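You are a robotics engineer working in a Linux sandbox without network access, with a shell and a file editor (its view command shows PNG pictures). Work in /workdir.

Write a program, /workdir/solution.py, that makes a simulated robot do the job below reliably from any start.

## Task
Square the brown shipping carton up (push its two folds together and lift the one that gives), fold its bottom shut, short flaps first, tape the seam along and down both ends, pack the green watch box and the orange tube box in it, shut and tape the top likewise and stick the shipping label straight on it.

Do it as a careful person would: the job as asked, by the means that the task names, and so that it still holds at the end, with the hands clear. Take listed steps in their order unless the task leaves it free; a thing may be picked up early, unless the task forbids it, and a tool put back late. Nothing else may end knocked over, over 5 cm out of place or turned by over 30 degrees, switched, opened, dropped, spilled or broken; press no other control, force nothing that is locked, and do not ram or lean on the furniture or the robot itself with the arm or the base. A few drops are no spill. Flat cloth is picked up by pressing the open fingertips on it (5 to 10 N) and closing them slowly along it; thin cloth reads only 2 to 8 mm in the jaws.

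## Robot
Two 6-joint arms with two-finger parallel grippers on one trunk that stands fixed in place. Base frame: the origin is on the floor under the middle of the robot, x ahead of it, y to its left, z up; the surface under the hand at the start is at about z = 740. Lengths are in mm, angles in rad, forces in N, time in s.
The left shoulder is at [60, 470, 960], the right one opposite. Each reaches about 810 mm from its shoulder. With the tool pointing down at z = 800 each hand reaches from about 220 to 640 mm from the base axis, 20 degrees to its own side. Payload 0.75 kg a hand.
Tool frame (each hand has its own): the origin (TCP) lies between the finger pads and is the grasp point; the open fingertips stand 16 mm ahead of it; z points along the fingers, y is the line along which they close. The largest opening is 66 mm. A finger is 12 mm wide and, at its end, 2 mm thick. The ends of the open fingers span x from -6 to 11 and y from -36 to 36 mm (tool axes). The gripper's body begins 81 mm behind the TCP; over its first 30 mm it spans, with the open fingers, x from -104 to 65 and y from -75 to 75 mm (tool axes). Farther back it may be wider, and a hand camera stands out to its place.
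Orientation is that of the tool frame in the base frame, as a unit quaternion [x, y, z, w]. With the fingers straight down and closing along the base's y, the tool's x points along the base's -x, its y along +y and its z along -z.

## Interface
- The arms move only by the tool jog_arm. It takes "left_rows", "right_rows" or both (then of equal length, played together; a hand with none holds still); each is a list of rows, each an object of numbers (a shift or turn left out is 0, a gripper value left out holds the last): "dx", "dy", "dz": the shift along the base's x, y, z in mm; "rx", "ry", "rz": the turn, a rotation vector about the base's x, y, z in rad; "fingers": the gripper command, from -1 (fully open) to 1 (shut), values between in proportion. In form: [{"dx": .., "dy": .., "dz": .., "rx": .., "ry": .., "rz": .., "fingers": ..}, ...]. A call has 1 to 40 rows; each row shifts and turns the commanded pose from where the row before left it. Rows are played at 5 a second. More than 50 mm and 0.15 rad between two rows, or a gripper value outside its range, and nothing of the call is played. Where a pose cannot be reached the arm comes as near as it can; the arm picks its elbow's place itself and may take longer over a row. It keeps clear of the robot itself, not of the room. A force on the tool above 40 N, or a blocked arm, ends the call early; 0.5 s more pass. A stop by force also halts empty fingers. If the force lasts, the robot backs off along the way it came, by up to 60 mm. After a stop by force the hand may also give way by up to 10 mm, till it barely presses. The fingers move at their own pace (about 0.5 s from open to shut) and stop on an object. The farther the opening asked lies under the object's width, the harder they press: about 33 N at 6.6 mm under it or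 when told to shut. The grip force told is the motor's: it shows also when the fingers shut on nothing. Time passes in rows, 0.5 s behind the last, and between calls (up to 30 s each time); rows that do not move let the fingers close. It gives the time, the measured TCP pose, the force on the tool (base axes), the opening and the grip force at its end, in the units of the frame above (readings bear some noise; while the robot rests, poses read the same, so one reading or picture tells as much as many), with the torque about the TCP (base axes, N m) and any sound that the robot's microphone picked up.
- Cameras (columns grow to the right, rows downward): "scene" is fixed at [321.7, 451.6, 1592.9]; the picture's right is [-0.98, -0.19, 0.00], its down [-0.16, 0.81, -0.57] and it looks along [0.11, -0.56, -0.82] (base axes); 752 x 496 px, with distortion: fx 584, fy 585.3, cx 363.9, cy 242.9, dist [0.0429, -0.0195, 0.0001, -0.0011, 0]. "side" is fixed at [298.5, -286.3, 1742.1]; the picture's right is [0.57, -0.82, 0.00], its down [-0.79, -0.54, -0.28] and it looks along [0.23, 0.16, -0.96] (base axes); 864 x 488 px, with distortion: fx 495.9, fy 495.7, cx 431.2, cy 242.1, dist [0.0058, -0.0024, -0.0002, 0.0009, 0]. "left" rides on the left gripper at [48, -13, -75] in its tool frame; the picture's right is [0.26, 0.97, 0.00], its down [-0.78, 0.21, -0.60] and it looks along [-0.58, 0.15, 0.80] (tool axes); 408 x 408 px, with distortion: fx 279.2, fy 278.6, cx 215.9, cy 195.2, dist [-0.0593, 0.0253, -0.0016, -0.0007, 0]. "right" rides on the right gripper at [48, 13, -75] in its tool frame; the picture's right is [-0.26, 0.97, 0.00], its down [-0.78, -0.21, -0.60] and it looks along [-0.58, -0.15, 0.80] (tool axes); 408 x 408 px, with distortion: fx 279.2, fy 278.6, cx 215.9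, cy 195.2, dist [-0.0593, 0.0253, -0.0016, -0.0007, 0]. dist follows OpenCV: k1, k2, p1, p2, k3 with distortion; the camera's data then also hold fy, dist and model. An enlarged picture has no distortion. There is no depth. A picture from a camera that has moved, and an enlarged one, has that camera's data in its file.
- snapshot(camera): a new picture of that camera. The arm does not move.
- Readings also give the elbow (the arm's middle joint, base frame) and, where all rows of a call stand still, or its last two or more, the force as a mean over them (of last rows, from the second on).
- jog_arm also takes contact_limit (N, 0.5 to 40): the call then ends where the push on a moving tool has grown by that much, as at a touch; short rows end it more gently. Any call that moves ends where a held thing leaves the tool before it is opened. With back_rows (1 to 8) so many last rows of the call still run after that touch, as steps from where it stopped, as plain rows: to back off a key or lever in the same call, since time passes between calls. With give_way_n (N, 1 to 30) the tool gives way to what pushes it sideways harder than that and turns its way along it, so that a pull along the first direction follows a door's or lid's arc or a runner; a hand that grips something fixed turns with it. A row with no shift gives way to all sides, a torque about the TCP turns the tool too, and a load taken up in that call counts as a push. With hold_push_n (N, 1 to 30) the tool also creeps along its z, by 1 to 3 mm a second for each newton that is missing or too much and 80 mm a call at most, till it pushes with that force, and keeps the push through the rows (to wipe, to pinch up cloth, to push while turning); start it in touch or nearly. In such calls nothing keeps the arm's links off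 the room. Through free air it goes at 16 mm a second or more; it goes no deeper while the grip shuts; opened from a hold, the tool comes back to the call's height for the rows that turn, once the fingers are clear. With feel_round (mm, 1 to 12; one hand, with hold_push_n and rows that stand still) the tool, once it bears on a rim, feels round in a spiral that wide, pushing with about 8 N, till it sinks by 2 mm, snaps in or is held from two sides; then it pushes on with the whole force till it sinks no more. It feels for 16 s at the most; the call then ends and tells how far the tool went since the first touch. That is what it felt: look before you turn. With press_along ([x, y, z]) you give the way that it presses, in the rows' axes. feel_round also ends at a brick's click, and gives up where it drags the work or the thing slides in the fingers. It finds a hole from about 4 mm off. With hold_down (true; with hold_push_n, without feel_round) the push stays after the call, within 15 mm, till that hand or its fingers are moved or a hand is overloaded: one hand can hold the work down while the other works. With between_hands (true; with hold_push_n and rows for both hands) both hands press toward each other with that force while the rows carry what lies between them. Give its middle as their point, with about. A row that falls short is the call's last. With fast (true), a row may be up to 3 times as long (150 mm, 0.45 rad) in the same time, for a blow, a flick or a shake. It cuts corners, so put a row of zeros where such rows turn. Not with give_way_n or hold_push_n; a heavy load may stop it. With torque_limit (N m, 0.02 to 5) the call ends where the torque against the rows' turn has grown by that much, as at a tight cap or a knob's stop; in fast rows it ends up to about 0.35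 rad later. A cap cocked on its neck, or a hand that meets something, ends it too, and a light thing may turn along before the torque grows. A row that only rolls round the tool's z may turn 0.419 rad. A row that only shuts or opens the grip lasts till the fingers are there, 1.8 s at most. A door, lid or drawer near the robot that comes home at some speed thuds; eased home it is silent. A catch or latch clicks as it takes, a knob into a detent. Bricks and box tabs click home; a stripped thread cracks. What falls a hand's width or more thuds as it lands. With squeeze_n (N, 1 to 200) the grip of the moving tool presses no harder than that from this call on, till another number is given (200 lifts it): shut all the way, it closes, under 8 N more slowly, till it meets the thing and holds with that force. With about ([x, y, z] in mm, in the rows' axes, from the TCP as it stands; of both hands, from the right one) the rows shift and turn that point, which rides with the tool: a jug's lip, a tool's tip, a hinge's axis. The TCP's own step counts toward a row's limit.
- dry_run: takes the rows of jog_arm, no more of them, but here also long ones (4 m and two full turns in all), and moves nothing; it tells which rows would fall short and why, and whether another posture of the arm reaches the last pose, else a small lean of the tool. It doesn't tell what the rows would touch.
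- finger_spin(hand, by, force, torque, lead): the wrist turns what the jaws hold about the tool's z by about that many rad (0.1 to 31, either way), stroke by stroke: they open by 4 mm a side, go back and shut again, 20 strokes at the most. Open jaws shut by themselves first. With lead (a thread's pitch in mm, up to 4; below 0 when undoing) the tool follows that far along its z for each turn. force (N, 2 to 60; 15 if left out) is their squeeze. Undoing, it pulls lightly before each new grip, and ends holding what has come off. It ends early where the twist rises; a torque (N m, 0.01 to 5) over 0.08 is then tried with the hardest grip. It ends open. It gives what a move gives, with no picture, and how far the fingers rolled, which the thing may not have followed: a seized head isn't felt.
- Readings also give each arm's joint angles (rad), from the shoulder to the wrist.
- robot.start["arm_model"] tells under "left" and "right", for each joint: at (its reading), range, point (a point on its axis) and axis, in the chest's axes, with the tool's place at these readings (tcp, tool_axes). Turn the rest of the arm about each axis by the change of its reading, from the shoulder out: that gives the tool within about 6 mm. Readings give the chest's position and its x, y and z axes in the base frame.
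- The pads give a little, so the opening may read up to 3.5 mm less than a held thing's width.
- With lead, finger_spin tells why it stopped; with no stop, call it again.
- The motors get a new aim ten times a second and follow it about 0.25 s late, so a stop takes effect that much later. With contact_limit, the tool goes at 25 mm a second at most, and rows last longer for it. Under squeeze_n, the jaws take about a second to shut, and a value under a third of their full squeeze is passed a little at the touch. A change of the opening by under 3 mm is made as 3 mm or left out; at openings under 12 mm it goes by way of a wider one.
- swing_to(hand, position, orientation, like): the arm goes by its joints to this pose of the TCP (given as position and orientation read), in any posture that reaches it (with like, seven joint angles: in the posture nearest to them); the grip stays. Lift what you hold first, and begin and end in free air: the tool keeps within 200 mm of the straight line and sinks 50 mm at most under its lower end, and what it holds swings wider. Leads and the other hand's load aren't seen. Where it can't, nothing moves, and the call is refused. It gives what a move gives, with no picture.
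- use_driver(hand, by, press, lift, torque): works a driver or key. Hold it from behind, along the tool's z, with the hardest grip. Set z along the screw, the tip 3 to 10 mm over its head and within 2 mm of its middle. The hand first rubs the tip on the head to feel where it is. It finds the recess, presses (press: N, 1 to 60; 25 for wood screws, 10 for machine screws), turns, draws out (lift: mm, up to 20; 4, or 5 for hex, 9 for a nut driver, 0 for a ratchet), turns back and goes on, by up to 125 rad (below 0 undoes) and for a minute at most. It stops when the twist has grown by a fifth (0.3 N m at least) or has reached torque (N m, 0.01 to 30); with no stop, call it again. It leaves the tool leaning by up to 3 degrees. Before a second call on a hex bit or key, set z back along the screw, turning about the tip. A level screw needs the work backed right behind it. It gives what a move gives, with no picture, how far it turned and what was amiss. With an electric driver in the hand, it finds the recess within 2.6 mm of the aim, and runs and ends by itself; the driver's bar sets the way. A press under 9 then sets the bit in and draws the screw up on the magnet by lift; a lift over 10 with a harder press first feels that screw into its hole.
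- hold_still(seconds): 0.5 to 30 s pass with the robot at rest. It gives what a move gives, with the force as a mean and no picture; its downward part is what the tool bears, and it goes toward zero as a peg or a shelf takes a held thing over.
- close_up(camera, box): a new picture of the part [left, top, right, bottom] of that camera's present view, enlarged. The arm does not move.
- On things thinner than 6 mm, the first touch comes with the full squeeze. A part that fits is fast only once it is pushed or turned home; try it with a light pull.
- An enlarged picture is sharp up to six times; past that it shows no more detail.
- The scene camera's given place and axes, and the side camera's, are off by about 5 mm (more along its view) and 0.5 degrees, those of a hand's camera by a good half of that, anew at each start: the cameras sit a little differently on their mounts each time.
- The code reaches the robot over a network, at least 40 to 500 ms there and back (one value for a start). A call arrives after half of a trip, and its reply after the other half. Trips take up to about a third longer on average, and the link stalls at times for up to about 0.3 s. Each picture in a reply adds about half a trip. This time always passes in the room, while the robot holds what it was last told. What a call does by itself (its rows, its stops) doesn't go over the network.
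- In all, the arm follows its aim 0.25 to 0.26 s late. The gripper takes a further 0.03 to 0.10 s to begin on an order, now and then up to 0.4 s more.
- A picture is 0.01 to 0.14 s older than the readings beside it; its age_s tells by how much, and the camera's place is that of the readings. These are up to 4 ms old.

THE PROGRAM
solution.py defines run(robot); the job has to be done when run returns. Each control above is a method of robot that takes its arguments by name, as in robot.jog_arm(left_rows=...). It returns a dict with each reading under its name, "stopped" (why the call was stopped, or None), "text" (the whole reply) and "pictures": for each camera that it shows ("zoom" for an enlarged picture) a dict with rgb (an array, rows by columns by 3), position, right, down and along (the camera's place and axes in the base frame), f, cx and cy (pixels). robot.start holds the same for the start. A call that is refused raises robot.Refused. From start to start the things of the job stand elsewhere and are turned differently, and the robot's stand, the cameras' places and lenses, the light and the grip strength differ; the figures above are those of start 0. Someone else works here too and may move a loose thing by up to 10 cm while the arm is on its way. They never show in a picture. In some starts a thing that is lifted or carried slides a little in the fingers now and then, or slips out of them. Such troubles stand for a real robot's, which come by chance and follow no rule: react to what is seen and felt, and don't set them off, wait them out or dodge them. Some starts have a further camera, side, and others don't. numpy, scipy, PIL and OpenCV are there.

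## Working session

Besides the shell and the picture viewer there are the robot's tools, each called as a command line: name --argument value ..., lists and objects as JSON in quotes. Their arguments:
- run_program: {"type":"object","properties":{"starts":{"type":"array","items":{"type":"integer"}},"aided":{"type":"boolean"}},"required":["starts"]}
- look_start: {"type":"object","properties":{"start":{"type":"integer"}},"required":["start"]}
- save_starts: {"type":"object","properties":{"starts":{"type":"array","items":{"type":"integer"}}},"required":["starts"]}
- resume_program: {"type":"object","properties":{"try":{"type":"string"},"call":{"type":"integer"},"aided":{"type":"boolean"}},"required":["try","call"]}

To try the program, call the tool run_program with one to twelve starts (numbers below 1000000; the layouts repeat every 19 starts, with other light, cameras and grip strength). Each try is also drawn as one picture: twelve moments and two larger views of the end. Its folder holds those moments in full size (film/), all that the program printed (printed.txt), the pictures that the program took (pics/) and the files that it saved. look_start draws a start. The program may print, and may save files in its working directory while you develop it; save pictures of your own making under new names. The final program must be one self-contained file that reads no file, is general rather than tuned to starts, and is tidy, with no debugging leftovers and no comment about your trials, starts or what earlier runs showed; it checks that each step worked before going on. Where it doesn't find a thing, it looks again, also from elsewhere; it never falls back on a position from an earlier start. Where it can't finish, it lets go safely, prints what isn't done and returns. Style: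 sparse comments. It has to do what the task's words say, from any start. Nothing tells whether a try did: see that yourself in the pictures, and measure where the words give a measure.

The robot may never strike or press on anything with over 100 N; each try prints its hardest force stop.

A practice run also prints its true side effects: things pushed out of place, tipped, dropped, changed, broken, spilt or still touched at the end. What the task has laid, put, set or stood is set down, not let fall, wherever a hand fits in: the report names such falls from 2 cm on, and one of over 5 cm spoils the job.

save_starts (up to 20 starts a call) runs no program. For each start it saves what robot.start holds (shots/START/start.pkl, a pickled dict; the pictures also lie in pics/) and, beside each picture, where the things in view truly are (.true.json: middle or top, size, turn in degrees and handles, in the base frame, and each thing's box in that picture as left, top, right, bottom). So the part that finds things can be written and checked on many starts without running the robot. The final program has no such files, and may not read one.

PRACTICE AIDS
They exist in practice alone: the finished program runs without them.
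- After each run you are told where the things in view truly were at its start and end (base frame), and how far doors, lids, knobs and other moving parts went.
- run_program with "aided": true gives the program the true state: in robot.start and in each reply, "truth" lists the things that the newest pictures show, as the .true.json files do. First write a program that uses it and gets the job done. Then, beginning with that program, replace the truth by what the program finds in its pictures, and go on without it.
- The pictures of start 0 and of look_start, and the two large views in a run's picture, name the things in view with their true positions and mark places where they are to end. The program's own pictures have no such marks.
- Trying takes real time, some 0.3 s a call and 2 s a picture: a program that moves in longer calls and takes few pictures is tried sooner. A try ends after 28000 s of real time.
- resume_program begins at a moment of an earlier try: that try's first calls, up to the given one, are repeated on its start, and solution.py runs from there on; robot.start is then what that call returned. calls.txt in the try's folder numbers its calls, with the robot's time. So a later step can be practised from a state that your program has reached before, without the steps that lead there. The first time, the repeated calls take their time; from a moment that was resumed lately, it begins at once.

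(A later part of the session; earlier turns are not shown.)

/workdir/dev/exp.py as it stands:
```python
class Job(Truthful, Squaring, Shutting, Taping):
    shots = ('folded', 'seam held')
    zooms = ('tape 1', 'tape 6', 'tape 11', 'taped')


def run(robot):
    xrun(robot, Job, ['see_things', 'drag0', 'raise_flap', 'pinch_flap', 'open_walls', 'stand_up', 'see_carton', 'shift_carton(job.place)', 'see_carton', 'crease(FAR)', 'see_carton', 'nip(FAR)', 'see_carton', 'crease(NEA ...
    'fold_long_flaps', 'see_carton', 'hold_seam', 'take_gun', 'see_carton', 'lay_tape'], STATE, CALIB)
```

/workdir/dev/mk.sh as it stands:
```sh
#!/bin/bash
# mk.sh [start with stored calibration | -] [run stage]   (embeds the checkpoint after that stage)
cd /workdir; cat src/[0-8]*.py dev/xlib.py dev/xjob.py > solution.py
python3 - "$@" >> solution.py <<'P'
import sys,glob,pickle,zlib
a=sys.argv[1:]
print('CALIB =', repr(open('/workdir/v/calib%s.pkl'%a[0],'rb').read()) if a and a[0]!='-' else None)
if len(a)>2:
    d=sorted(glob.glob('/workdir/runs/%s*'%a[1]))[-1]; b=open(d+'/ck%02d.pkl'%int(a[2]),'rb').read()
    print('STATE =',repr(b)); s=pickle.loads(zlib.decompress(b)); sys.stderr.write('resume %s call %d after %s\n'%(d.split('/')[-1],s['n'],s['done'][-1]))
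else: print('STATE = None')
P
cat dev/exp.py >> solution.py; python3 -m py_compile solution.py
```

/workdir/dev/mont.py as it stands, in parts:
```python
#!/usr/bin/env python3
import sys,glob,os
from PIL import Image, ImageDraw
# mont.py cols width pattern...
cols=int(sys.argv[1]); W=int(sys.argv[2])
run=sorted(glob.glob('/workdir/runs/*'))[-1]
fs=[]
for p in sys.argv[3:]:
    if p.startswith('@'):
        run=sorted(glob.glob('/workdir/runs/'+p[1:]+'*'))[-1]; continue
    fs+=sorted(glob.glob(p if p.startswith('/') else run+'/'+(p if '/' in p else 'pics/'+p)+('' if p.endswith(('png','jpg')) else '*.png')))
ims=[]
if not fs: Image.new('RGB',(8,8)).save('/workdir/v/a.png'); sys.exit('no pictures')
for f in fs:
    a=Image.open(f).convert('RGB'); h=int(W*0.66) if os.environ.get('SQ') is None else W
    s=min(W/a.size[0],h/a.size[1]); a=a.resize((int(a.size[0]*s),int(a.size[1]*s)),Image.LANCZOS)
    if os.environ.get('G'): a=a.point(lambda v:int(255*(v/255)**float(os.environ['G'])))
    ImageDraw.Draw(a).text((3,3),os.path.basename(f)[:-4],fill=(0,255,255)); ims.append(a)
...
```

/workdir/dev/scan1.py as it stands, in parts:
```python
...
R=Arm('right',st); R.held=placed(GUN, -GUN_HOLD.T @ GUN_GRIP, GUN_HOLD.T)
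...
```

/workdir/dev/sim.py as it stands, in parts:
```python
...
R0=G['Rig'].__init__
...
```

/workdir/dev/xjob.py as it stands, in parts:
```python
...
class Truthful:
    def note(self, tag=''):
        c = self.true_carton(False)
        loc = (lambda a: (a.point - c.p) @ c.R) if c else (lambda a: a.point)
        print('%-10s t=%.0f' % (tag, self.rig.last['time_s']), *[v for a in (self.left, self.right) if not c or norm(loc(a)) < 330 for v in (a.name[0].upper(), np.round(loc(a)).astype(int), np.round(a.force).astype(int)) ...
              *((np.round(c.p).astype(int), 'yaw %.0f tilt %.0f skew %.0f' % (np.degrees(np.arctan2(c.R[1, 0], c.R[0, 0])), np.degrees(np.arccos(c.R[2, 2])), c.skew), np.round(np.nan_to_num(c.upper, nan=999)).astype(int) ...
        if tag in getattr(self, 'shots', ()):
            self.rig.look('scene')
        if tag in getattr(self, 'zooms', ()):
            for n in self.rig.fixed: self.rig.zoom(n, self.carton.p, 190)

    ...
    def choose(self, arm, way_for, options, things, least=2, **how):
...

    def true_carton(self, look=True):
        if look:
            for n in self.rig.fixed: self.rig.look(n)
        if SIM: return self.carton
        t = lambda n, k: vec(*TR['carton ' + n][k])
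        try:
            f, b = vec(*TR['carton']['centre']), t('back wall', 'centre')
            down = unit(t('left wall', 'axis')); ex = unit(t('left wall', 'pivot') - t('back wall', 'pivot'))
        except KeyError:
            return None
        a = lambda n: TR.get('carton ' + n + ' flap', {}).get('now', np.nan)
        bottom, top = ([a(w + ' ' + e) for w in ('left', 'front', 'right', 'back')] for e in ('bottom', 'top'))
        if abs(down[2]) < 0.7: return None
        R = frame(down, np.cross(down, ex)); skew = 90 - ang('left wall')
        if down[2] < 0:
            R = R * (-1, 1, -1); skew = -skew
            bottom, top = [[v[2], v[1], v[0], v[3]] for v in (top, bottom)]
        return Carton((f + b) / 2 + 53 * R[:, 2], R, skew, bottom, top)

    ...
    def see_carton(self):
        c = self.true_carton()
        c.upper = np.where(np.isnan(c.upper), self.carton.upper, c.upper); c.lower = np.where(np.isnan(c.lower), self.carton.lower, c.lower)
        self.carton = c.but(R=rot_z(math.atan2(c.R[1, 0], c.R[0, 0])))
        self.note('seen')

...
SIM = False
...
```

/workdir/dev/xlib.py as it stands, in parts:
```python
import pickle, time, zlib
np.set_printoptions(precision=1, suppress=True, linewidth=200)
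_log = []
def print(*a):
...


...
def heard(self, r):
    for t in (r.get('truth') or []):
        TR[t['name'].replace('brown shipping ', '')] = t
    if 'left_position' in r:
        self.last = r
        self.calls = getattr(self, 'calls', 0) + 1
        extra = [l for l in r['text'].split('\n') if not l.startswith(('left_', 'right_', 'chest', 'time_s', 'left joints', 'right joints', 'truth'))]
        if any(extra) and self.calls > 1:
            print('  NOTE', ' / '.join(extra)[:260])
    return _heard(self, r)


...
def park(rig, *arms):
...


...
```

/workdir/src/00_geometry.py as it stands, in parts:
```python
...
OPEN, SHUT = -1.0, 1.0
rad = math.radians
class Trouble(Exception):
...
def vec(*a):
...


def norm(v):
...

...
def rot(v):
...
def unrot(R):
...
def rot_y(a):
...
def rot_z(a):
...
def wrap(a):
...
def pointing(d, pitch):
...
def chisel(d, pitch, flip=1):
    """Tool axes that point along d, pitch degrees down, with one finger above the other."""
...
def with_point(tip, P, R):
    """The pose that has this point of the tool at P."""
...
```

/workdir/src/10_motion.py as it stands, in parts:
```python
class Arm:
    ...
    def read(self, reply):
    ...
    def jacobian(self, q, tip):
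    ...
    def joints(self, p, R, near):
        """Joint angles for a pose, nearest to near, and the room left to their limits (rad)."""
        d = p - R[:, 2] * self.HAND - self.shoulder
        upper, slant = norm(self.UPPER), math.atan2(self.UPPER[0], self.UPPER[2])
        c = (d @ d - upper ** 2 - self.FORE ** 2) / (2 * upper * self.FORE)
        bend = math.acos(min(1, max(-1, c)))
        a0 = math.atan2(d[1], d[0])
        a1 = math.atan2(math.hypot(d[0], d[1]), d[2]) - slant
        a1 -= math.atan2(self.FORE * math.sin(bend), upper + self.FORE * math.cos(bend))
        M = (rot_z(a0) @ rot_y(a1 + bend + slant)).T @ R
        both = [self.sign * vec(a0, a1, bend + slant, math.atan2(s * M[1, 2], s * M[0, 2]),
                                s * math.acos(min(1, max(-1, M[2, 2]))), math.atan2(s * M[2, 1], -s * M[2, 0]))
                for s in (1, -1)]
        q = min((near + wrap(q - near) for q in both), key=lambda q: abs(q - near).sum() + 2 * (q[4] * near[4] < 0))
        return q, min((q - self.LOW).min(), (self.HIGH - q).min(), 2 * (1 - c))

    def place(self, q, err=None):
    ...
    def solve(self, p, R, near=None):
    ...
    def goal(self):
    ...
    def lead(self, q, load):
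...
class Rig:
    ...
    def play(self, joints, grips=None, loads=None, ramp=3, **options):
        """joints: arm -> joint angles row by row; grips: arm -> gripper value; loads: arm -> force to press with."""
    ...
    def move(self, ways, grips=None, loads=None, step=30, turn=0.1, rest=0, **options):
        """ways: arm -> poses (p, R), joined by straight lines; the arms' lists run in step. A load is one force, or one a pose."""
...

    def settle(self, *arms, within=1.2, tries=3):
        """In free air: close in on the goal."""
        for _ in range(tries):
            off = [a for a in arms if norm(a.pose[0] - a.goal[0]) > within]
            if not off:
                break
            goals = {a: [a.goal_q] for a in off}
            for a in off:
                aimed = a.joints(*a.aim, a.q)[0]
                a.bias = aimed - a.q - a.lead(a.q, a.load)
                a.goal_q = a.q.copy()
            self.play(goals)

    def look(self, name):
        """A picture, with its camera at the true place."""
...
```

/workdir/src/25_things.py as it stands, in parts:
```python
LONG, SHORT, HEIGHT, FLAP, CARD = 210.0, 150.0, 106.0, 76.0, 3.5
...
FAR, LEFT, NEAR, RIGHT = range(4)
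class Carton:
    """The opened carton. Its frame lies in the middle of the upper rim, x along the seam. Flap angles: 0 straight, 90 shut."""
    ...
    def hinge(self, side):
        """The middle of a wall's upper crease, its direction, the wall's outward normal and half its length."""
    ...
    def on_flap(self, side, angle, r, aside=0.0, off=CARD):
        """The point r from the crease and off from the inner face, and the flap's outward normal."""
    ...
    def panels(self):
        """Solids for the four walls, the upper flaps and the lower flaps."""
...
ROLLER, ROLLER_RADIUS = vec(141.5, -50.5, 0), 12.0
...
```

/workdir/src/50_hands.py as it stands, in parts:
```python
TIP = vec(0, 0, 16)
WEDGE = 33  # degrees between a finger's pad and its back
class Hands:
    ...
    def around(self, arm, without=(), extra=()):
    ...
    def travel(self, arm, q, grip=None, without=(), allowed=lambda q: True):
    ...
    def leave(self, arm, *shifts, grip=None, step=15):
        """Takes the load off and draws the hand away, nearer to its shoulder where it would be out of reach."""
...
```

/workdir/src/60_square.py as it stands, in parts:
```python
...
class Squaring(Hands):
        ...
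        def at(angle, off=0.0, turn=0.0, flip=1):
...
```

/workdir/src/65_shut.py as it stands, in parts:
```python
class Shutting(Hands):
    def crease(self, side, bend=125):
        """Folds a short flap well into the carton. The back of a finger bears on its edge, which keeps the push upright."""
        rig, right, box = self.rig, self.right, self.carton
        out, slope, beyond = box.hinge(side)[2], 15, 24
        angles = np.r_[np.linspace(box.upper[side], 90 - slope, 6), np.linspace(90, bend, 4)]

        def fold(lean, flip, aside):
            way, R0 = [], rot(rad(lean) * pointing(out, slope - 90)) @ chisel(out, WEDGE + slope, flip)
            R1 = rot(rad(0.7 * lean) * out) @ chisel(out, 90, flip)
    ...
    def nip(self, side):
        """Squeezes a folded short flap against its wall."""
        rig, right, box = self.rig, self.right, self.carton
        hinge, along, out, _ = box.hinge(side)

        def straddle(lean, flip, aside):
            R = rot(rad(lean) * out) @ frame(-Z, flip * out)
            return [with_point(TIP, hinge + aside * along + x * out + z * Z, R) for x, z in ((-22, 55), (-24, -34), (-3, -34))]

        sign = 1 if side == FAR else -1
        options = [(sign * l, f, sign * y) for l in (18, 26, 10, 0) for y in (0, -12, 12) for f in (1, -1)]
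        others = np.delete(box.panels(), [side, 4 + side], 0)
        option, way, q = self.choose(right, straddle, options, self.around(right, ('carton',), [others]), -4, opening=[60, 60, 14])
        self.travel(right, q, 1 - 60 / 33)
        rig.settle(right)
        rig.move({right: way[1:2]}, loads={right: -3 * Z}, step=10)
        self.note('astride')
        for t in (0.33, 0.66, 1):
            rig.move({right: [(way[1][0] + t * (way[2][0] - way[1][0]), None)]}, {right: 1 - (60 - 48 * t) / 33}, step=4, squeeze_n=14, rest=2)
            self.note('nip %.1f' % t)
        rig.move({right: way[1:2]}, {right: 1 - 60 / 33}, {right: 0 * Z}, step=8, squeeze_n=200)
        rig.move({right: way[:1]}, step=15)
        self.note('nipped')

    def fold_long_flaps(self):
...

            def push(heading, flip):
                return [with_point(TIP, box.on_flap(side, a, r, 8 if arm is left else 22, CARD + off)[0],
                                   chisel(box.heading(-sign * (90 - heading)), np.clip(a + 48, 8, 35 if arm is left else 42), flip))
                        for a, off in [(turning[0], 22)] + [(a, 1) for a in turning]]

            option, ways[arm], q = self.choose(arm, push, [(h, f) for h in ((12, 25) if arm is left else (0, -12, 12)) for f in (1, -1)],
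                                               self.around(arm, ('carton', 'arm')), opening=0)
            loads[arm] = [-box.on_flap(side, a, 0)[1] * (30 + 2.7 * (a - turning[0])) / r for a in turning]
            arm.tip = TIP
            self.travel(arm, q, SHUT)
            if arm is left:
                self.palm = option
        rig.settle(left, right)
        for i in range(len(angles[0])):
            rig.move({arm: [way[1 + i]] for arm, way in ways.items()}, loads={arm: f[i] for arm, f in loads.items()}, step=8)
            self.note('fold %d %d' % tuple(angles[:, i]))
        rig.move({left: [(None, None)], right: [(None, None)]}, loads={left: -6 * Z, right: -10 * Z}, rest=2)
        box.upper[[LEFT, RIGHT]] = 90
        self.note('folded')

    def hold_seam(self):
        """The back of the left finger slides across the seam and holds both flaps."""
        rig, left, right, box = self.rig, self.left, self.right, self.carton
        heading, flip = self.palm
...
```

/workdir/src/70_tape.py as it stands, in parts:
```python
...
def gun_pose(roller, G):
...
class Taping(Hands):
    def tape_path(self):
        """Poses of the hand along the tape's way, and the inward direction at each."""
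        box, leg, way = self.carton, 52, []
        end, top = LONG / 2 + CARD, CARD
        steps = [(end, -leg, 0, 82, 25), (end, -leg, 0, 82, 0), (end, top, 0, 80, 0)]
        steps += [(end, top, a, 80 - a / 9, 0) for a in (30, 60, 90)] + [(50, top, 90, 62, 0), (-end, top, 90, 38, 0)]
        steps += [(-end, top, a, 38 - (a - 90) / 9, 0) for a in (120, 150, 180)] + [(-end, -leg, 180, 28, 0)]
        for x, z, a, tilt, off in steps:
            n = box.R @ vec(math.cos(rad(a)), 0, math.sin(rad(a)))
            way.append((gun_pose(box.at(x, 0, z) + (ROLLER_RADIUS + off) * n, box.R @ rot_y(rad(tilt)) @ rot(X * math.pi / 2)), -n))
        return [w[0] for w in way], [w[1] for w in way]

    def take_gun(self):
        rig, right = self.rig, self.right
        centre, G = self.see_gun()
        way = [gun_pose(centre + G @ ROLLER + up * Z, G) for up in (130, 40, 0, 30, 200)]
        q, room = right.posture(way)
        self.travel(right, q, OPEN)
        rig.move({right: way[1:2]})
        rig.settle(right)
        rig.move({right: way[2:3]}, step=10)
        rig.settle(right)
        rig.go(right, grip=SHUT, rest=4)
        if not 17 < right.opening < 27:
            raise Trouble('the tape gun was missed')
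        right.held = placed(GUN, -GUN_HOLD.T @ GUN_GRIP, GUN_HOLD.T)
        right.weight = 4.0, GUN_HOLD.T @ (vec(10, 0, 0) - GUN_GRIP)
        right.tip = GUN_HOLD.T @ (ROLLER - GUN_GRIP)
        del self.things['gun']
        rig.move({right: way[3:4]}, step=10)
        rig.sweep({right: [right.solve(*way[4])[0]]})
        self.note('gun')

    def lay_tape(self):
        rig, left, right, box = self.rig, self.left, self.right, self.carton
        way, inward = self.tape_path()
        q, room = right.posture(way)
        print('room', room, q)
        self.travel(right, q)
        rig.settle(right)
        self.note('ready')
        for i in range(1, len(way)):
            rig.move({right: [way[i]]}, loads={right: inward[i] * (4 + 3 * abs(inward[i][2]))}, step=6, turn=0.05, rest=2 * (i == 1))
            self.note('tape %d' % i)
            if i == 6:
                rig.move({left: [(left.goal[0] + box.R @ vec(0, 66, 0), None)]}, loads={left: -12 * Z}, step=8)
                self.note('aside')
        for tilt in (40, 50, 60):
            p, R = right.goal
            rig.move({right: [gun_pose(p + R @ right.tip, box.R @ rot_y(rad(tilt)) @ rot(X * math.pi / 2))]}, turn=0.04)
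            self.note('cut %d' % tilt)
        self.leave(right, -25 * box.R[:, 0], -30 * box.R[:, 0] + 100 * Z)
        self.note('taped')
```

```bash
cd /workdir && cat > dev/scan2.py <<'E'
exec(open('dev/scan1.py').read().split("if __name__")[0])
def pose(box,x,z,a,t): return gun_pose(box.at(x,0,z)+12*box.R@vec(math.cos(rad(a)),0,math.sin(rad(a))),box.R@rot_y(rad(t))@rot(X*math.pi/2))
end,top=108.5,3.5
for z,xc,yc,yaw in ((922,410,-72,0),(853,410,-72,0),(922,410,-100,-25),(853,410,-100,-25)):
    box=Carton(vec(xc,yc,z),rot_z(rad(yaw))); print(z,xc,yc,yaw)
    for t in (110,95,80,65,50,35,20,5):
        row=[]
        for x,zz,a in ((end,-50,0),(end,top,90),(55,top,90),(0,top,90),(-55,top,90),(-end,top,90),(-end,-50,180)):
            q,room=R.solve(*pose(box,x,zz,a,t),vec(0.8,0.3,1.3,0,1.2,0))
            if q[4]<0: q=np.r_[q[:3], wrap(q[3]+math.pi), -q[4], wrap(q[5]+math.pi)]
            row.append('%5d%4d%5d%s'%(*np.degrees([wrap(q[3]),q[4],wrap(q[5])]),' ' if room>0 else '!'))
        print('%4d'%t,*row,sep=' |')
E
python3 dev/scan2.py
```

```text
922 410 -72 0
 110 |   55  92  132! |   55  95  136! |   55  94  139! |   54  90  137  |   54  79  126  |   55  73  123  |   59  65  112 
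  95 |   49  86  125! |   48  89  129! |   48  82  125  |   49  72  118  |   49  66  116  |   49  60  117  |   55  52  106 
  80 |   48  61  100  |   44  69  110  |   45  61  107  |   45  56  107  |   43  50  109  |   40  45  115  |   49  35  102 
  65 |   53  41   80  |   45  48   93  |   44  42   94  |   41  37   99  |   34  32  108  |   22  28  122  |   33  16  111 
  50 |   74  23   48  |   52  27   73  |   47  22   79  |   34  16   95  |    4  13  129  |  -32  16  169  |  -86  11 -134 
  35 |  140  19  -27  |  106  11    9  |  140   5  -22  | -129   7 -108  | -102  16 -131  |  -93  27 -136  | -115  33 -108 
  20 |  174  39  -70  |  176  26  -70! | -164  28  -85  | -144  32 -100  | -126  39 -112  | -113  47 -119  | -122  56 -103 
   5 | -177  64  -86! | -174  52  -88! | -162  55  -95  | -149  58 -101  | -135  63 -107  | -123  67 -112  | -124  76 -100 
853 410 -72 0
 110 |   55  89  127! |   55  92  132! |   55  91  134! |   55  80  122  |   57  72  115  |   59  66  112  |   64  60  101 
  95 |   50  78  115  |   49  85  125! |   51  71  112  |   53  64  107  |   54  58  105  |   55  53  105  |   64  45   91 
  80 |   54  54   89  |   49  59   99  |   51  53   96  |   52  47   95  |   52  42   96  |   51  36  100  |   68  28   81 
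  65 |   66  35   64  |   55  40   79  |   56  34   79  |   56  28   81  |   52  22   88  |   40  16  104  |   96   8   47 
  50 |  103  23   17  |   77  22   46  |   83  16   42  |   89   9   39  |  125   1    8  |  -91   8 -129  | -143  18  -75 
  35 |  155  30  -43  |  146  19  -32  |  168  18  -51  | -164  20  -73  | -138  24  -93  | -119  32 -105  | -133  43  -86 
  20 |  175  52  -71! |  177  40  -72! | -169  43  -79  | -154  46  -87  | -139  50  -95  | -125  55 -101  | -129  66  -88 
   5 | -177  75  -86! | -175  65  -87! | -165  69  -90  | -152  72  -93  | -139  75  -95  | -127  76  -99  | -126  84  -89 
922 410 -100 -25
 110 |   54  69  127  |   51  75  137  |   51  67  133  |   52  60  132  |   51  54  134  |   50  48  137  |   60  40  124 
  95 |   49  54  117  |   43  61  127  |   42  54  129  |   40  49  132  |   36  43  139  |   29  38  148  |   38  27  138 
  80 |   43  37  111  |   34  45  123  |   29  40  130  |   21  36  140  |   10  33  154  |   -2  32  171  |   -9  20  178!
  65 |   31  18  113  |   17  28  129  |    3  26  145  |  -13  27  165  |  -28  30 -176! |  -39  35 -162  |  -55  28 -142 
  50 |  -71   6 -151  |  -29  16  166  |  -47  21 -172  |  -57  29 -158  |  -62  37 -150  |  -64  44 -145  |  -76  42 -128 
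  35 | -122  25 -107  |  -93  23 -137  |  -89  32 -137  |  -86  40 -137  |  -82  48 -137  |  -79  55 -137  |  -86  55 -124 
  20 | -130  46 -103  | -117  41 -120  | -109  47 -124  | -101  54 -128  |  -95  60 -131  |  -90  66 -134  |  -93  67 -123 
   5 | -135  66 -104  | -128  59 -115  | -119  63 -119  | -111  68 -124  | -104  72 -128  |  -98  75 -133  |  -99  78 -125 
853 410 -100 -25
 110 |   58  62  116  |   54  67  125  |   56  60  122  |   58  53  120  |   60  47  120  |   61  41  122  |   75  35  105 
  95 |   57  47  105  |   50  52  116  |   50  46  117  |   49  40  119  |   47  33  125  |   41  27  134  |   62  18  112 
  80 |   57  29   94  |   43  35  111  |   40  30  117  |   31  24  129  |   16  20  148  |   -4  19  173  |  -25   7 -164 
  65 |   69  10   74  |   29  17  116  |    6  13  142  |  -24  14  177! |  -45  19 -157  |  -55  26 -143  |  -81  23 -114 
  50 | -149  12  -73  |  -79   8 -142  |  -83  16 -134  |  -82  24 -131  |  -80  32 -129  |  -77  40 -127  |  -90  40 -109 
  35 | -139  34  -87  | -120  27 -107  | -110  34 -113  | -101  41 -117  |  -94  48 -120  |  -88  54 -122  |  -94  56 -110 
  20 | -138  55  -92  | -129  48 -104  | -118  53 -109  | -109  57 -113  | -101  62 -118  |  -95  66 -122  |  -97  68 -113 
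   5 | -137  73  -97  | -133  67 -105  | -123  70 -109  | -115  72 -113  | -107  74 -118  | -101  77 -123  | -101  79 -117 
```

```bash
cd /workdir
python3 - <<'E'
s=open('src/10_motion.py').read()
s=s.replace('''    def settle(self, *arms''','''    def through_straight(self, arm, q1):
        """Bends the wrist through straight to q1 with the tip in place; no row ends where the wrist's rolls are undefined."""
        q0, (p0, R0), (p1, R1) = arm.goal_q, arm.goal, arm.place(q1)
        straight = (q0[4] + arm.lead(q0, arm.load)[4]) / (q0[4] - q1[4])
        steps = straight + 0.13 / norm(unrot(R1 @ R0.T)) * (np.arange(-9, 9) + 0.25)
        qs = []
        for t in np.r_[steps[(steps > 0) & (steps < 1)], 1]:
            q = q0 + t * (q1 - q0)
            for _ in range(2):
                p, R = arm.place(q)
                off = (1 - t) * (p0 + R0 @ arm.tip) + t * (p1 + R1 @ arm.tip) - p - R @ arm.tip
                q = q + np.r_[np.linalg.solve(arm.jacobian(q, arm.tip)[:, :3], off), 0, 0, 0]
            qs.append(q)
        return self.play({arm: qs})

    def settle(self, *arms''')
open('src/10_motion.py','w').write(s)
s=open('src/70_tape.py').read()
a=s.index('    def tape_path'); b=s.index('    def take_gun')
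s=s[:a]+'''    def rolling(self, x, z, a, tilt, off=0.0):
        """The hand's pose with the roller on the carton at x, z, where its surface faces a degrees up from ahead."""
        box = self.carton
        return gun_pose(box.at(x, 0, z) + (ROLLER_RADIUS + off) * self.facing(a), box.R @ rot_y(rad(tilt)) @ rot(X * math.pi / 2))

    def facing(self, a):
        return self.carton.R @ vec(math.cos(rad(a)), 0, math.sin(rad(a)))

    def wrist_crossing(self):
        """Where on the seam, and at what tilt of the gun, the wrist can pass through straight without rolling."""
        tried = []
        for x in range(-100, 101, 5):
            for tilt in range(32, 66, 3):
                before, after = (self.right.solve(*self.rolling(x, CARD, 90, tilt + s * 13), vec(0.8, 0.3, 1.5, 1, s, 1.5))[0] for s in (1, -1))
                if before[4] > 0.15 and after[4] < -0.15:
                    tried.append((abs(before[3] - after[3]) + abs(before[4] + after[4]), x, tilt, after))
        if not tried:
            raise Trouble('the seam lies badly for the tape gun')
        return min(tried, key=lambda t: t[0])

'''+s[b:]
a=s.index('    def lay_tape')
s=s[:a]+'''    def lay_tape(self):
        rig, left, right, box = self.rig, self.left, self.right, self.carton
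        end, leg = LONG / 2 + CARD, 52
        cost, cross, tilt, beyond = self.wrist_crossing()
        print('cross', cost, cross, tilt, beyond)

        def roll(*steps, **options):
            rig.move({right: [self.rolling(*s) for s in steps]}, loads={right: [-self.facing(s[2]) * (4 + 3 * math.sin(rad(s[2]))) for s in steps]},
                     step=6, turn=0.05, **options)

        self.travel(right, right.solve(*self.rolling(end, -leg, 0, 80, 25), vec(0.8, 0.3, 1.5, 1, 1, 1.5))[0])
        rig.settle(right)
        self.note('ready')
        roll((end, -leg, 0, 80), rest=3)
        self.note('stuck')
        roll((end, CARD, 0, 78))
        self.note('far leg')
        roll(*[(end, CARD, a, 78 - a / 15) for a in (30, 60, 90)])
        self.note('corner')
        first = max(60, cross)
        roll((first, CARD, 90, np.interp(first, (cross, end), (tilt + 13, 72))))
        self.note('on top')
        rig.move({left: [(left.goal[0] + box.R @ vec(0, 66, 0), None)]}, loads={left: -12 * Z}, step=8)
        self.note('aside')
        roll((cross, CARD, 90, tilt + 13))
        self.note('before')
        print(right.q, right.goal_q)
        rig.through_straight(right, beyond)
        print(right.q, right.goal_q)
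        self.note('after')
        roll((-end, CARD, 90, 28))
        self.note('along')
        roll(*[(-end, CARD, a, 28) for a in (120, 150, 180)])
        self.note('round')
        roll((-end, -leg, 180, 28))
        self.note('near leg')
        for tilt in (36, 44, 52):
            roll((-end, -leg, 180, tilt))
            self.note('cut %d' % tilt)
        roll((-end, -leg, 180, 30))
        self.leave(right, -25 * box.R[:, 0], -30 * box.R[:, 0] + 100 * Z)
        self.note('taped')
'''
open('src/70_tape.py','w').write(s)
s=open('dev/exp.py').read()
s=s.replace("('tape 1', 'tape 6', 'tape 11', 'taped')","('stuck', 'on top', 'along', 'near leg', 'taped')")
open('dev/exp.py','w').write(s)
s=open('src/10_motion.py').read()
s=s.replace("key=lambda q: abs(q - near).sum() + 2 * (q[4] * near[4] < 0))","key=lambda q: abs(q - near).sum() + 2 * (q[4] * near[4] < 0))")
open('src/10_motion.py','w').write(s)
E
sed -i 's/np.set_printoptions(precision=1/np.set_printoptions(precision=2/' dev/xlib.py
dev/mk.sh 0 039 16 && python3 dev/sim.py 0 2>&1 | cut -c1-150 | grep -v "^fold" | tail -22
```

```text
gun        t=40 L [ -8 -22   5] [ 0  0 -1] op 21.8 [408 -72 922] yaw -9 tilt 0 skew 3 [92 90 93 90] [0 1 0 1]
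== 21 see_carton t=40 calls 149
seen       t=40 L [ -8 -22   5] [ 0  0 -1] op 21.8 [408 -72 922] yaw -9 tilt 0 skew 3 [92 90 93 90] [0 1 0 1]
== 22 lay_tape t=40 calls 151
cross 0.11880193774218173 100 38 [ 1.06  0.    2.14  0.58 -0.39  1.35]
ready      t=45 L [ -8 -22   5] [ 0  0 -1] R [145   0 -52] [0 0 0] op 21.8 [408 -72 922] yaw -9 tilt 0 skew 3 [92 90 93 90] [0 1 0 1]
stuck      t=47 L [ -8 -22   5] [ 0  0 -1] R [120   0 -52] [0 0 0] op 21.8 [408 -72 922] yaw -9 tilt 0 skew 3 [92 90 93 90] [0 1 0 1]
far leg    t=50 L [ -8 -22   5] [ 0  0 -1] R [120   0   3] [0 0 0] op 21.8 [408 -72 922] yaw -9 tilt 0 skew 3 [92 90 93 90] [0 1 0 1]
corner     t=52 L [ -8 -22   5] [ 0  0 -1] R [108   0  16] [0 0 0] op 21.8 [408 -72 922] yaw -9 tilt 0 skew 3 [92 90 93 90] [0 1 0 1]
on top     t=56 L [ -8 -22   5] [ 0  0 -1] R [100   0  15] [0 0 0] op 21.8 [408 -72 922] yaw -9 tilt 0 skew 3 [92 90 93 90] [0 1 0 1]
aside      t=58 L [-8 44  6] [ 0  0 -1] R [100   0  15] [0 0 0] op 21.8 [408 -72 922] yaw -9 tilt 0 skew 3 [92 90 93 90] [0 1 0 1]
before     t=59 L [-8 44  6] [ 0  0 -1] R [100   0  15] [0 0 0] op 21.8 [408 -72 922] yaw -9 tilt 0 skew 3 [92 90 93 90] [0 1 0 1]
[0.8  0.02 1.75 0.53 0.31 1.67] [0.8  0.02 1.75 0.53 0.31 1.67]
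[ 1.06  0.    2.14  0.58 -0.39  1.35] [ 1.06  0.    2.14  0.58 -0.39  1.35]
after      t=61 L [-8 44  6] [ 0  0 -1] R [100   0  16] [0 0 0] op 21.8 [408 -72 922] yaw -9 tilt 0 skew 3 [92 90 93 90] [0 1 0 1]
along      t=68 L [-8 44  6] [ 0  0 -1] R [-108    0   16] [0 0 0] op 21.8 [408 -72 922] yaw -9 tilt 0 skew 3 [92 90 93 90] [0 1 0 1]
round      t=70 L [-8 44  6] [ 0  0 -1] R [-120    0    4] [0 0 0] op 21.8 [408 -72 922] yaw -9 tilt 0 skew 3 [92 90 93 90] [0 1 0 1]
near leg   t=73 L [-8 44  6] [ 0  0 -1] R [-120    0  -52] [0 0 0] op 21.8 [408 -72 922] yaw -9 tilt 0 skew 3 [92 90 93 90] [0 1 0 1]
cut 36     t=74 L [-8 44  6] [ 0  0 -1] R [-120    0  -52] [0 0 0] op 21.8 [408 -72 922] yaw -9 tilt 0 skew 3 [92 90 93 90] [0 1 0 1]
cut 44     t=76 L [-8 44  6] [ 0  0 -1] R [-121    0  -52] [0 0 0] op 21.8 [408 -72 922] yaw -9 tilt 0 skew 3 [92 90 93 90] [0 1 0 1]
cut 52     t=78 L [-8 44  6] [ 0  0 -1] R [-121    0  -52] [0 0 0] op 21.8 [408 -72 922] yaw -9 tilt 0 skew 3 [92 90 93 90] [0 1 0 1]
taped      t=84 L [-8 44  6] [ 0  0 -1] R [-150    0   48] [0 0 0] op 21.8 [408 -72 922] yaw -9 tilt 0 skew 3 [92 90 93 90] [0 1 0 1]resume 039_start0 call 121 after see_carton
```

resume_program --try "039_start0" --call 121 --aided true

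```text
start 0: the program crashed; ended at 237 s after 39 calls; force stops 0; side effects: post gun is still touched; picture: runs/040_start0/film.png
truly, at the start (base frame, mm): brown shipping carton middle [430.0, -148.0, 742.0], turned -90.0 degrees; green watch box middle [455.0, 100.0, 770.0], turned -77.0 degrees; brown shipping carton inside top [383.0, -148.0, 818.0], turned -90.0 degrees; orange tube box middle [483.0, 223.0, 768.0], turned 162.0 degrees; shipping label middle [604.0, 140.0, 815.0], turned -90.0 degrees; brown shipping carton left bottom flap middle [343.0, -118.0, 748.0], turned to 0.0 degrees (shut 90.0, open 0.0); brown shipping carton front bottom flap middle [339.0, -148.0, 742.0], turned to 0.0 degrees (shut 90.0, open 0.0); brown shipping carton left wall middle [430.0, -118.0, 748.0], turned to 2.0 degrees (shut 90.0, open 0.0); brown shipping carton back bottom flap middle [340.0, -298.0, 751.0], turned to 0.0 degrees (shut 90.0, open 0.0); order board middle [420.0, 170.0, 744.0], turned -90.0 degrees; brown shipping carton back wall middle [431.0, -298.0, 751.0], turned to 178.0 degrees (shut 90.0, open 0.0); brown shipping carton left top flap middle [517.0, -117.0, 748.0], turned to 0.0 degrees (shut 90.0, open 0.0); brown shipping carton front top flap middle [522.0, -147.0, 742.0], turned to 0.0 degrees (shut 90.0, open 0.0); brown shipping carton back top flap middle [523.0, -297.0, 751.0], turned to 0.0 degrees (shut 90.0, open 0.0)
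truly, at the end (base frame, mm): brown shipping carton middle [467.0, -279.0, 895.0], turned 178.0 degrees; green watch box middle [455.0, 100.0, 770.0], turned -77.0 degrees; orange tube box middle [483.0, 223.0, 768.0], turned 162.0 degrees; shipping label middle [604.0, 140.0, 815.0], turned -90.0 degrees; red tape gun middle [490.0, -507.0, 953.0], turned 10.0 degrees; brown shipping carton front top flap middle [469.0, -188.0, 896.0], turned to -0.8 degrees (shut 90.0, open 0.0); brown shipping carton right top flap middle [359.0, -189.0, 819.0], turned to -0.2 degrees (shut 90.0, open 0.0); brown shipping carton front bottom flap middle [464.0, -371.0, 896.0], turned to -0.8 degrees (shut 90.0, open 0.0); brown shipping carton right wall middle [357.0, -276.0, 818.0], turned to 87.4 degrees (shut 90.0, open 0.0); brown shipping carton back top flap middle [463.0, -188.0, 742.0], turned to 1.1 degrees (shut 90.0, open 0.0); brown shipping carton left top flap middle [572.0, -195.0, 818.0], turned to 1.3 degrees (shut 90.0, open 0.0); brown shipping carton right bottom flap middle [393.0, -328.0, 817.0], turned to 88.4 degrees (shut 90.0, open 0.0); brown shipping carton back wall middle [460.0, -279.0, 742.0], turned to 92.6 degrees (shut 90.0, open 0.0); brown shipping carton left wall middle [570.0, -282.0, 818.0], turned to 87.4 degrees (shut 90.0, open 0.0); brown shipping carton back bottom flap middle [458.0, -364.0, 762.0], turned to 32.6 degrees (shut 90.0, open 0.0); brown shipping carton left bottom flap middle [531.0, -330.0, 820.0], turned to 90.9 degrees (shut 90.0, open 0.0)
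truly, parts that move: brown shipping carton left bottom flap turns from 90 (shut) to 0 (open) degrees: 0 at the start, 0 to 166.9 on the way, 90.9 at the end; brown shipping carton front bottom flap turns from 90 (shut) to 0 (open) degrees: 0 at the start, -5.8 to 6.1 on the way, -0.8 at the end; brown shipping carton left wall turns from 90 (shut) to 0 (open) degrees: 2 at the start, 2 to 87.8 on the way, 87.4 at the end; brown shipping carton back bottom flap turns from 90 (shut) to 0 (open) degrees: 0 at the start, -42.7 to 81.2 on the way, 32.6 at the end; brown shipping carton back wall turns from 90 (shut) to 0 (open) degrees: 178 at the start, 92.2 to 178 on the way, 92.6 at the end; brown shipping carton left top flap turns from 90 (shut) to 0 (open) degrees: 0 at the start, 0 to 1.3 on the way, 1.3 at the end; brown shipping carton front top flap turns from 90 (shut) to 0 (open) degrees: 0 at the start, -4.6 to 4.2 on the way, -0.8 at the end; brown shipping carton back top flap turns from 90 (shut) to 0 (open) degrees: 0 at the start, -2.1 to 6.2 on the way, 1.1 at the end
Traceback (most recent call last):
  File "solution.py", line 1452, in run
    xrun(robot, Job, ['see_things', 'drag0', 'raise_flap', 'pinch_flap', 'open_walls', 'stand_up', 'see_carton', 'shift_carton(job.place)', 'see_carton', 'crease(FAR)', 'see_carton', 'nip(FAR)', 'see_carton', 'crease(NEAR)', 'see_carton', 'nip(NEAR)', 'see_carton',
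    ~~~~^^^^^^^^^^^^^^^^^^^^^^^^^^^^^^^^^^^^^^^^^^^^^^^^^^^^^^^^^^^^^^^^^^^^^^^^^^^^^^^^^^^^^^^^^^^^^^^^^^^^^^^^^^^^^^^^^^^^^^^^^^^^^^^^^^^^^^^^^^^^^^^^^^^^^^^^^^^^^^^^^^^^^^^^^^^^^^^^^^^^^^^^^^^^^^^^^^^^^^^^^^^^^^^^^^^^^^^^^^^^^^^^^^^^^^^^^^^^^^^^^^^^^^^^^^^^^^^^^
  File "solution.py", line 1433, in xrun
    eval('job.' + name + ('' if name.endswith(')') else '()'))
    ~~~~^^^^^^^^^^^^^^^^^^^^^^^^^^^^^^^^^^^^^^^^^^^^^^^^^^^^^^
  File "<string>", line 1, in <module>
  File "solution.py", line 1386, in see_carton
    c.upper = np.where(np.isnan(c.upper), self.carton.upper, c.upper); c.lower = np.where(np.isnan(c.lower), self.carton.lower, c.lower)
                                ^^^^^^^
AttributeError: 'NoneType' object has no attribute 'upper'
```

```bash
cd /workdir && dev/lg | grep -v "  pose" | cut -c1-200; G=0.7 dev/mont.py 4 450 '*_zoom'
```

```text
== 17 fold_long_flaps t=184 calls 121
  choose left push room 20.0 (12, -1) [ 0.63  0.38  1.6   1.13  0.82 -0.  ]
  choose right push room 20.0 (0, 1) [ 0.19  0.32  2.24  1.75  1.25 -1.06]
fold -1 -40 t=196 L [ 7 82 51] [-3  4 -1] R [  14 -114   37] [-1  0 -3] op 0.0 [402 -73 923] yaw -5 tilt 1 skew 3 [ 92   0  93 -41] [0 1 0 0]
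fold 9 -29 t=197 L [15 79 55] [-4  5 -1] R [  14 -101   44] [ 0 -1  0] op 0.0 [399 -80 922] yaw -2 tilt 0 skew 3 [ 92   3  93 -25] [0 1 0 0]
fold 20 -19 t=198 L [16 76 53] [-3  6  0] R [ 14 -88  51] [ 1 -3 -3] op 0.0 [400 -86 922] yaw -2 tilt 0 skew 3 [92  6 93 -8] [0 1 0 0]
fold 30 -8 t=199 L [15 76 49] [-4  5  0] R [ 15 -67  57] [ 0 -2 -1] op 0.0 [398 -96 922] yaw -1 tilt 1 skew 3 [92  6 93 14] [0 1 0 1]
fold 41 2  t=200 L [14 77 41] [-3  6  1] R [ 17 -50  56] [-3 -4  0] op 0.0 [ 398 -104  922] yaw -1 tilt 0 skew 3 [92  6 93 29] [0 1 0 1]
fold 45 12 t=201 L [16 77 38] [-4  8  1] R [ 17 -41  54] [-3 -6  0] op 0.0 [ 398 -105  922] yaw 0 tilt 0 skew 3 [92  6 92 37] [0 1 0 1]
fold 45 23 t=202 L [15 77 39] [-3  7  1] R [ 18 -31  53] [-4 -5  2] op 0.0 [ 399 -106  922] yaw 0 tilt 0 skew 3 [92  6 91 44] [0 1 0 1]
fold 45 34 t=203 L [15 77 39] [-4  7  1] R [ 19 -21  48] [-4 -6  1] op 0.0 [ 399 -106  922] yaw 0 tilt 0 skew 3 [92  6 89 52] [0 1 0 1]
fold 45 45 t=204 L [15 78 39] [-3  5  2] R [20 -6 43] [-3 -3  3] op 0.0 [ 398 -109  922] yaw 1 tilt 0 skew 3 [92  5 89 54] [0 1 0 2]
fold 56 56 t=206 L [16 78 31] [-4  6  0] R [21 11 35] [-3 -2  3] op 0.0 [ 397 -118  922] yaw 3 tilt 0 skew 3 [92  4 89 57] [0 0 0 3]
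fold 67 67 t=207 L [16 79 22] [-4  6  0] R [23 24 27] [-3 -4  4] op 0.0 [ 398 -126  922] yaw 4 tilt 0 skew 3 [92  3 89 62] [0 0 0 4]
fold 78 78 t=208 L [17 80 11] [-2  6  0] R [24 31 18] [-1 -1  4] op 0.0 [ 399 -129  922] yaw 4 tilt 0 skew 3 [92  2 89 69] [0 0 0 4]
fold 90 90 t=209 L [16 80  0] [1 1 1] R [24 35  6] [2 1 5] op 0.0 [ 400 -132  922] yaw 5 tilt 0 skew 3 [92  2 89 78] [0 0 0 4]
folded     t=210 L [16 81  0] [0 0 1] R [24 35  3] [0 1 6] op 0.0 [ 399 -134  922] yaw 5 tilt 0 skew 3 [92  2 89 80] [0 0 0 4]
== 18 see_carton t=210 calls 141
seen       t=210 L [16 81  0] [0 0 1] R [24 35  3] [0 1 6] op 0.0 [ 399 -134  922] yaw 5 tilt 0 skew 3 [92  2 89 80] [0 0 0 4]
== 19 hold_seam t=210 calls 143
palm       t=216 L [15 83 -1] [-5 23 12] R [27 72  0] [ -1 -19  11] op 0.0 [ 428 -208  922] yaw 1 tilt 0 skew 3 [92  1 90 81] [ 0 -5  0  6]
  NOTE stops so far: 1 / stopped in row 7 (right hand): the arm was blocked; the commanded pose is now the measured one
seam held  t=218 L [ 13  86 -18] [ 4 -4 -1] R [26 73  0] [-3 -1  2] op 0.0 [ 412 -227  924] yaw 6 tilt 1 skew 3 [92  0 89 70] [ 0 -1  0 -1]
== 20 take_gun t=218 calls 146
  NOTE stops so far: 1
  NOTE stops so far: 1
  NOTE stops so far: 1
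  NOTE stops so far: 1
  NOTE stops so far: 1
  NOTE stops so far: 1
  NOTE stops so far: 1
  NOTE stops so far: 1
  NOTE stops so far: 1
  NOTE stops so far: 1
  NOTE stops so far: 1
  NOTE stops so far: 1
gun        t=236 L [ 418 -139  913] [ 1 -1 -2] R [ 641 -532  952] [ 0  0 -7] op 21.8 bbf=33 btf=1 fbf=-1 ftf=-1 lbf=91 ltf=1 lw=87 rbf=88 rw=87 [[467.0, -279.0, 895.0], 178.0, 180]
== 21 see_carton t=236 calls 158
    xrun(robot, Job, ['see_things', 'drag0', 'raise_flap', 'pinch_flap', 'open_walls', 'stand_up', 'see_carton', 'shift_carton(job.place)', 'see_carton', 'crease(FAR)', 'see_carton', 'nip(FAR)', 'see_
    ~~~~^^^^^^^^^^^^^^^^^^^^^^^^^^^^^^^^^^^^^^^^^^^^^^^^^^^^^^^^^^^^^^^^^^^^^^^^^^^^^^^^^^^^^^^^^^^^^^^^^^^^^^^^^^^^^^^^^^^^^^^^^^^^^^^^^^^^^^^^^^^^^^^^^^^^^^^^^^^^^^^^^^^^^^^^^^^^^^^^^^^^^^^^^^^^^^^^
    'fold_long_flaps', 'see_carton', 'hold_seam', 'take_gun', 'see_carton', 'lay_tape'], STATE, CALIB)
    ^^^^^^^^^^^^^^^^^^^^^^^^^^^^^^^^^^^^^^^^^^^^^^^^^^^^^^^^^^^^^^^^^^^^^^^^^^^^^^^^^^^^^^^^^^^^^^^^^^
  File "solution.py", line 1433, in xrun
    eval('job.' + name + ('' if name.endswith(')') else '()'))
    ~~~~^^^^^^^^^^^^^^^^^^^^^^^^^^^^^^^^^^^^^^^^^^^^^^^^^^^^^^
  File "<string>", line 1, in <module>
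  File "solution.py", line 1386, in see_carton
    c.upper = np.where(np.isnan(c.upper), self.carton.upper, c.upper); c.lower = np.where(np.isnan(c.lower), self.carton.lower, c.lower)
                                ^^^^^^^
AttributeError: 'NoneType' object has no attribute 'upper'no pictures
```

```bash
cd /workdir
python3 - <<'E'
s=open('src/65_shut.py').read()
a=s.index('    def crease'); b=s.index('    def nip')
s=s[:a]+'''    def crease(self, arm, side, bend):
        """Bends a flap in or out. The back of a finger bears on its edge, so the push is nearly upright and the carton stays put."""
        rig, box = self.rig, self.carton
        sense, slope, beyond = np.sign(bend), 15, 24
        _, along, out, _ = box.hinge(side)
        flat = sense * (90 - slope)
        angles = np.r_[np.linspace(box.upper[side], flat, 7), np.linspace(90, bend, 4) if bend > 90 else []]

        def fold(lean, flip, aside):
            way, R0 = [], rot(rad(lean) * pointing(sense * out, slope - 90)) @ chisel(sense * out, WEDGE + slope, flip)
            R1 = rot(rad(0.7 * lean) * out) @ chisel(out, 90, flip)
            ahead = R0 @ vec(0, flip * math.sin(rad(WEDGE)), math.cos(rad(WEDGE))) * beyond
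            for a in angles:
                past = max(0, a - 90 + slope)
                R = rot(past / 50 * unrot(R1 @ R0.T)) @ R0
                edge = box.on_flap(side, a, FLAP, aside, CARD * (sense > 0))[0]
                way.append(with_point(vec(0, -2 * flip, 16), edge + rot(-rad(past) * along) @ ahead, R))
            return [(way[0][0] + 20 * Z, R0)] + way

        sign = {FAR: 1, NEAR: -1}.get(side, 1)
        options = [(sign * l, f, sign * y) for l in (0, 15, 30, -15) for y in (0, -12, 12, -24) for f in (1, -1)]
        others = np.delete(box.panels(), [side, 4 + side], 0)
        _, way, q = self.choose(arm, fold, options, self.around(arm, ('carton',), [others]), -4, opening=0)
        arm.tip = TIP
        self.travel(arm, q, SHUT)
        rig.settle(arm)
        rig.move({arm: way[1:2]}, step=7)
        for a, pose in zip(angles, way[1:]):
            rig.move({arm: [pose]}, loads={arm: -np.interp(abs(a - angles[0]), (12, 40), (14, 3)) * Z}, step=5, rest=2 * (a == angles[0]))
            self.note('fold %d' % a)
        rig.move({arm: way[-2:-5:-1]}, loads={arm: 0 * Z}, step=12)
        self.leave(arm, 30 * Z, 70 * Z)
        box.upper[side] = 0.55 * (bend - 11 * sense)
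        self.note('creased')

'''+s[b:]
s=s.replace("(30 + 2.7 * (a - turning[0])) / r","(20 + 2 * (a - turning[0])) / r")
s=s.replace("""        box.upper[[LEFT, RIGHT]] = 90
        self.note('folded')
""","""        box.upper[[LEFT, RIGHT]] = 90
        self.note('folded')
        self.see_carton()
        if self.carton.upper.min() < 75:
            raise Trouble('the flaps are not shut')
""")
open('src/65_shut.py','w').write(s)
s=open('dev/xlib.py').read()
s=s.replace("'right joints', 'truth'))]","'right joints', 'truth', 'stops so far'))]")
open('dev/xlib.py','w').write(s)
s=open('dev/exp.py').read()
s=s.replace("""'crease(FAR)', 'see_carton', 'nip(FAR)', 'see_carton', 'crease(NEAR)', 'see_carton', 'nip(NEAR)', 'see_carton',
    'fold_long_flaps', 'see_carton', ""","""'crease(job.left, LEFT, -75)', 'see_carton', 'park(job.left)', 'crease(job.right, FAR, 125)', 'see_carton', 'nip(FAR)', 'see_carton', 'crease(job.right, NEAR, 125)', 'see_carton', 'nip(NEAR)', 'see_carton',
    'fold_long_flaps', """)
open('dev/exp.py','w').write(s)
s=open('dev/xjob.py').read()
s=s.replace("""        c = self.true_carton()
""","""        c = self.true_carton()
        if c is None: raise Trouble('carton fell')
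""")
s=s.replace("""            for n in self.rig.fixed: self.rig.look(n)
        if SIM: return self.carton""","""            self.rig.look('scene')
        if SIM: return self.carton""")
open('dev/xjob.py','w').write(s)
E
dev/mk.sh 0 036 8 && python3 dev/sim.py 0 2>&1 | cut -c1-150 | grep "choose\|TROU\|cross\|Error" | tail -22
```

```text
  choose left fold room 20.0 (0, -1, 0) [0.77 0.56 1.05 0.6  1.08 0.6 ]
  choose right fold room 7.1 (30, -1, 0) [ 0.79  0.41  1.32 -0.39  0.69 -0.93]
  choose right straddle room 20.0 (10, -1, 0) [ 0.72  0.77  0.62  0.09  1.6  -0.72]
  choose right fold room 15.2 (0, 1, 12) [ 0.8   0.49  1.17  0.6   1.86 -0.58]
  choose right straddle room 20.0 (-10, 1, -12) [ 0.97  0.28  1.45  0.05  1.24 -0.5 ]
  choose left push room 20.0 (12, -1) [ 0.62  0.39  1.99  2.13  0.86 -0.94]
  choose right push room 20.0 (0, 1) [ 0.14  0.39  2.09  1.55  1.37 -0.98]
TROUBLE the flaps are not shutresume 036_start0 call 61 after see_carton
```

```bash
cd /workdir && python3 - <<'E'
s=open('src/65_shut.py').read()
s=s.replace("""        self.note('nipped')""","""        box.upper[side] = 92
        self.note('nipped')""")
open('src/65_shut.py','w').write(s)
E
dev/mk.sh 0 036 8 && python3 dev/sim.py 0 2>&1 | cut -c1-150 | grep "TROU\|cross\|Error\|taped" | tail -22
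```

```text
cross 0.07527822054721589 0 41 [ 1.23 -0.24  2.35  0.65 -0.33  1.32]
taped      t=180 L [-8 44  6] [ 0  0 -1] R [-150    0   48] [0 0 0] op 21.8 [401 -82 922] yaw 1 tilt 0 skew 12 [92 90 92 90] [0 1 0 0]resume 036_start0 call 61 after see_carton
```

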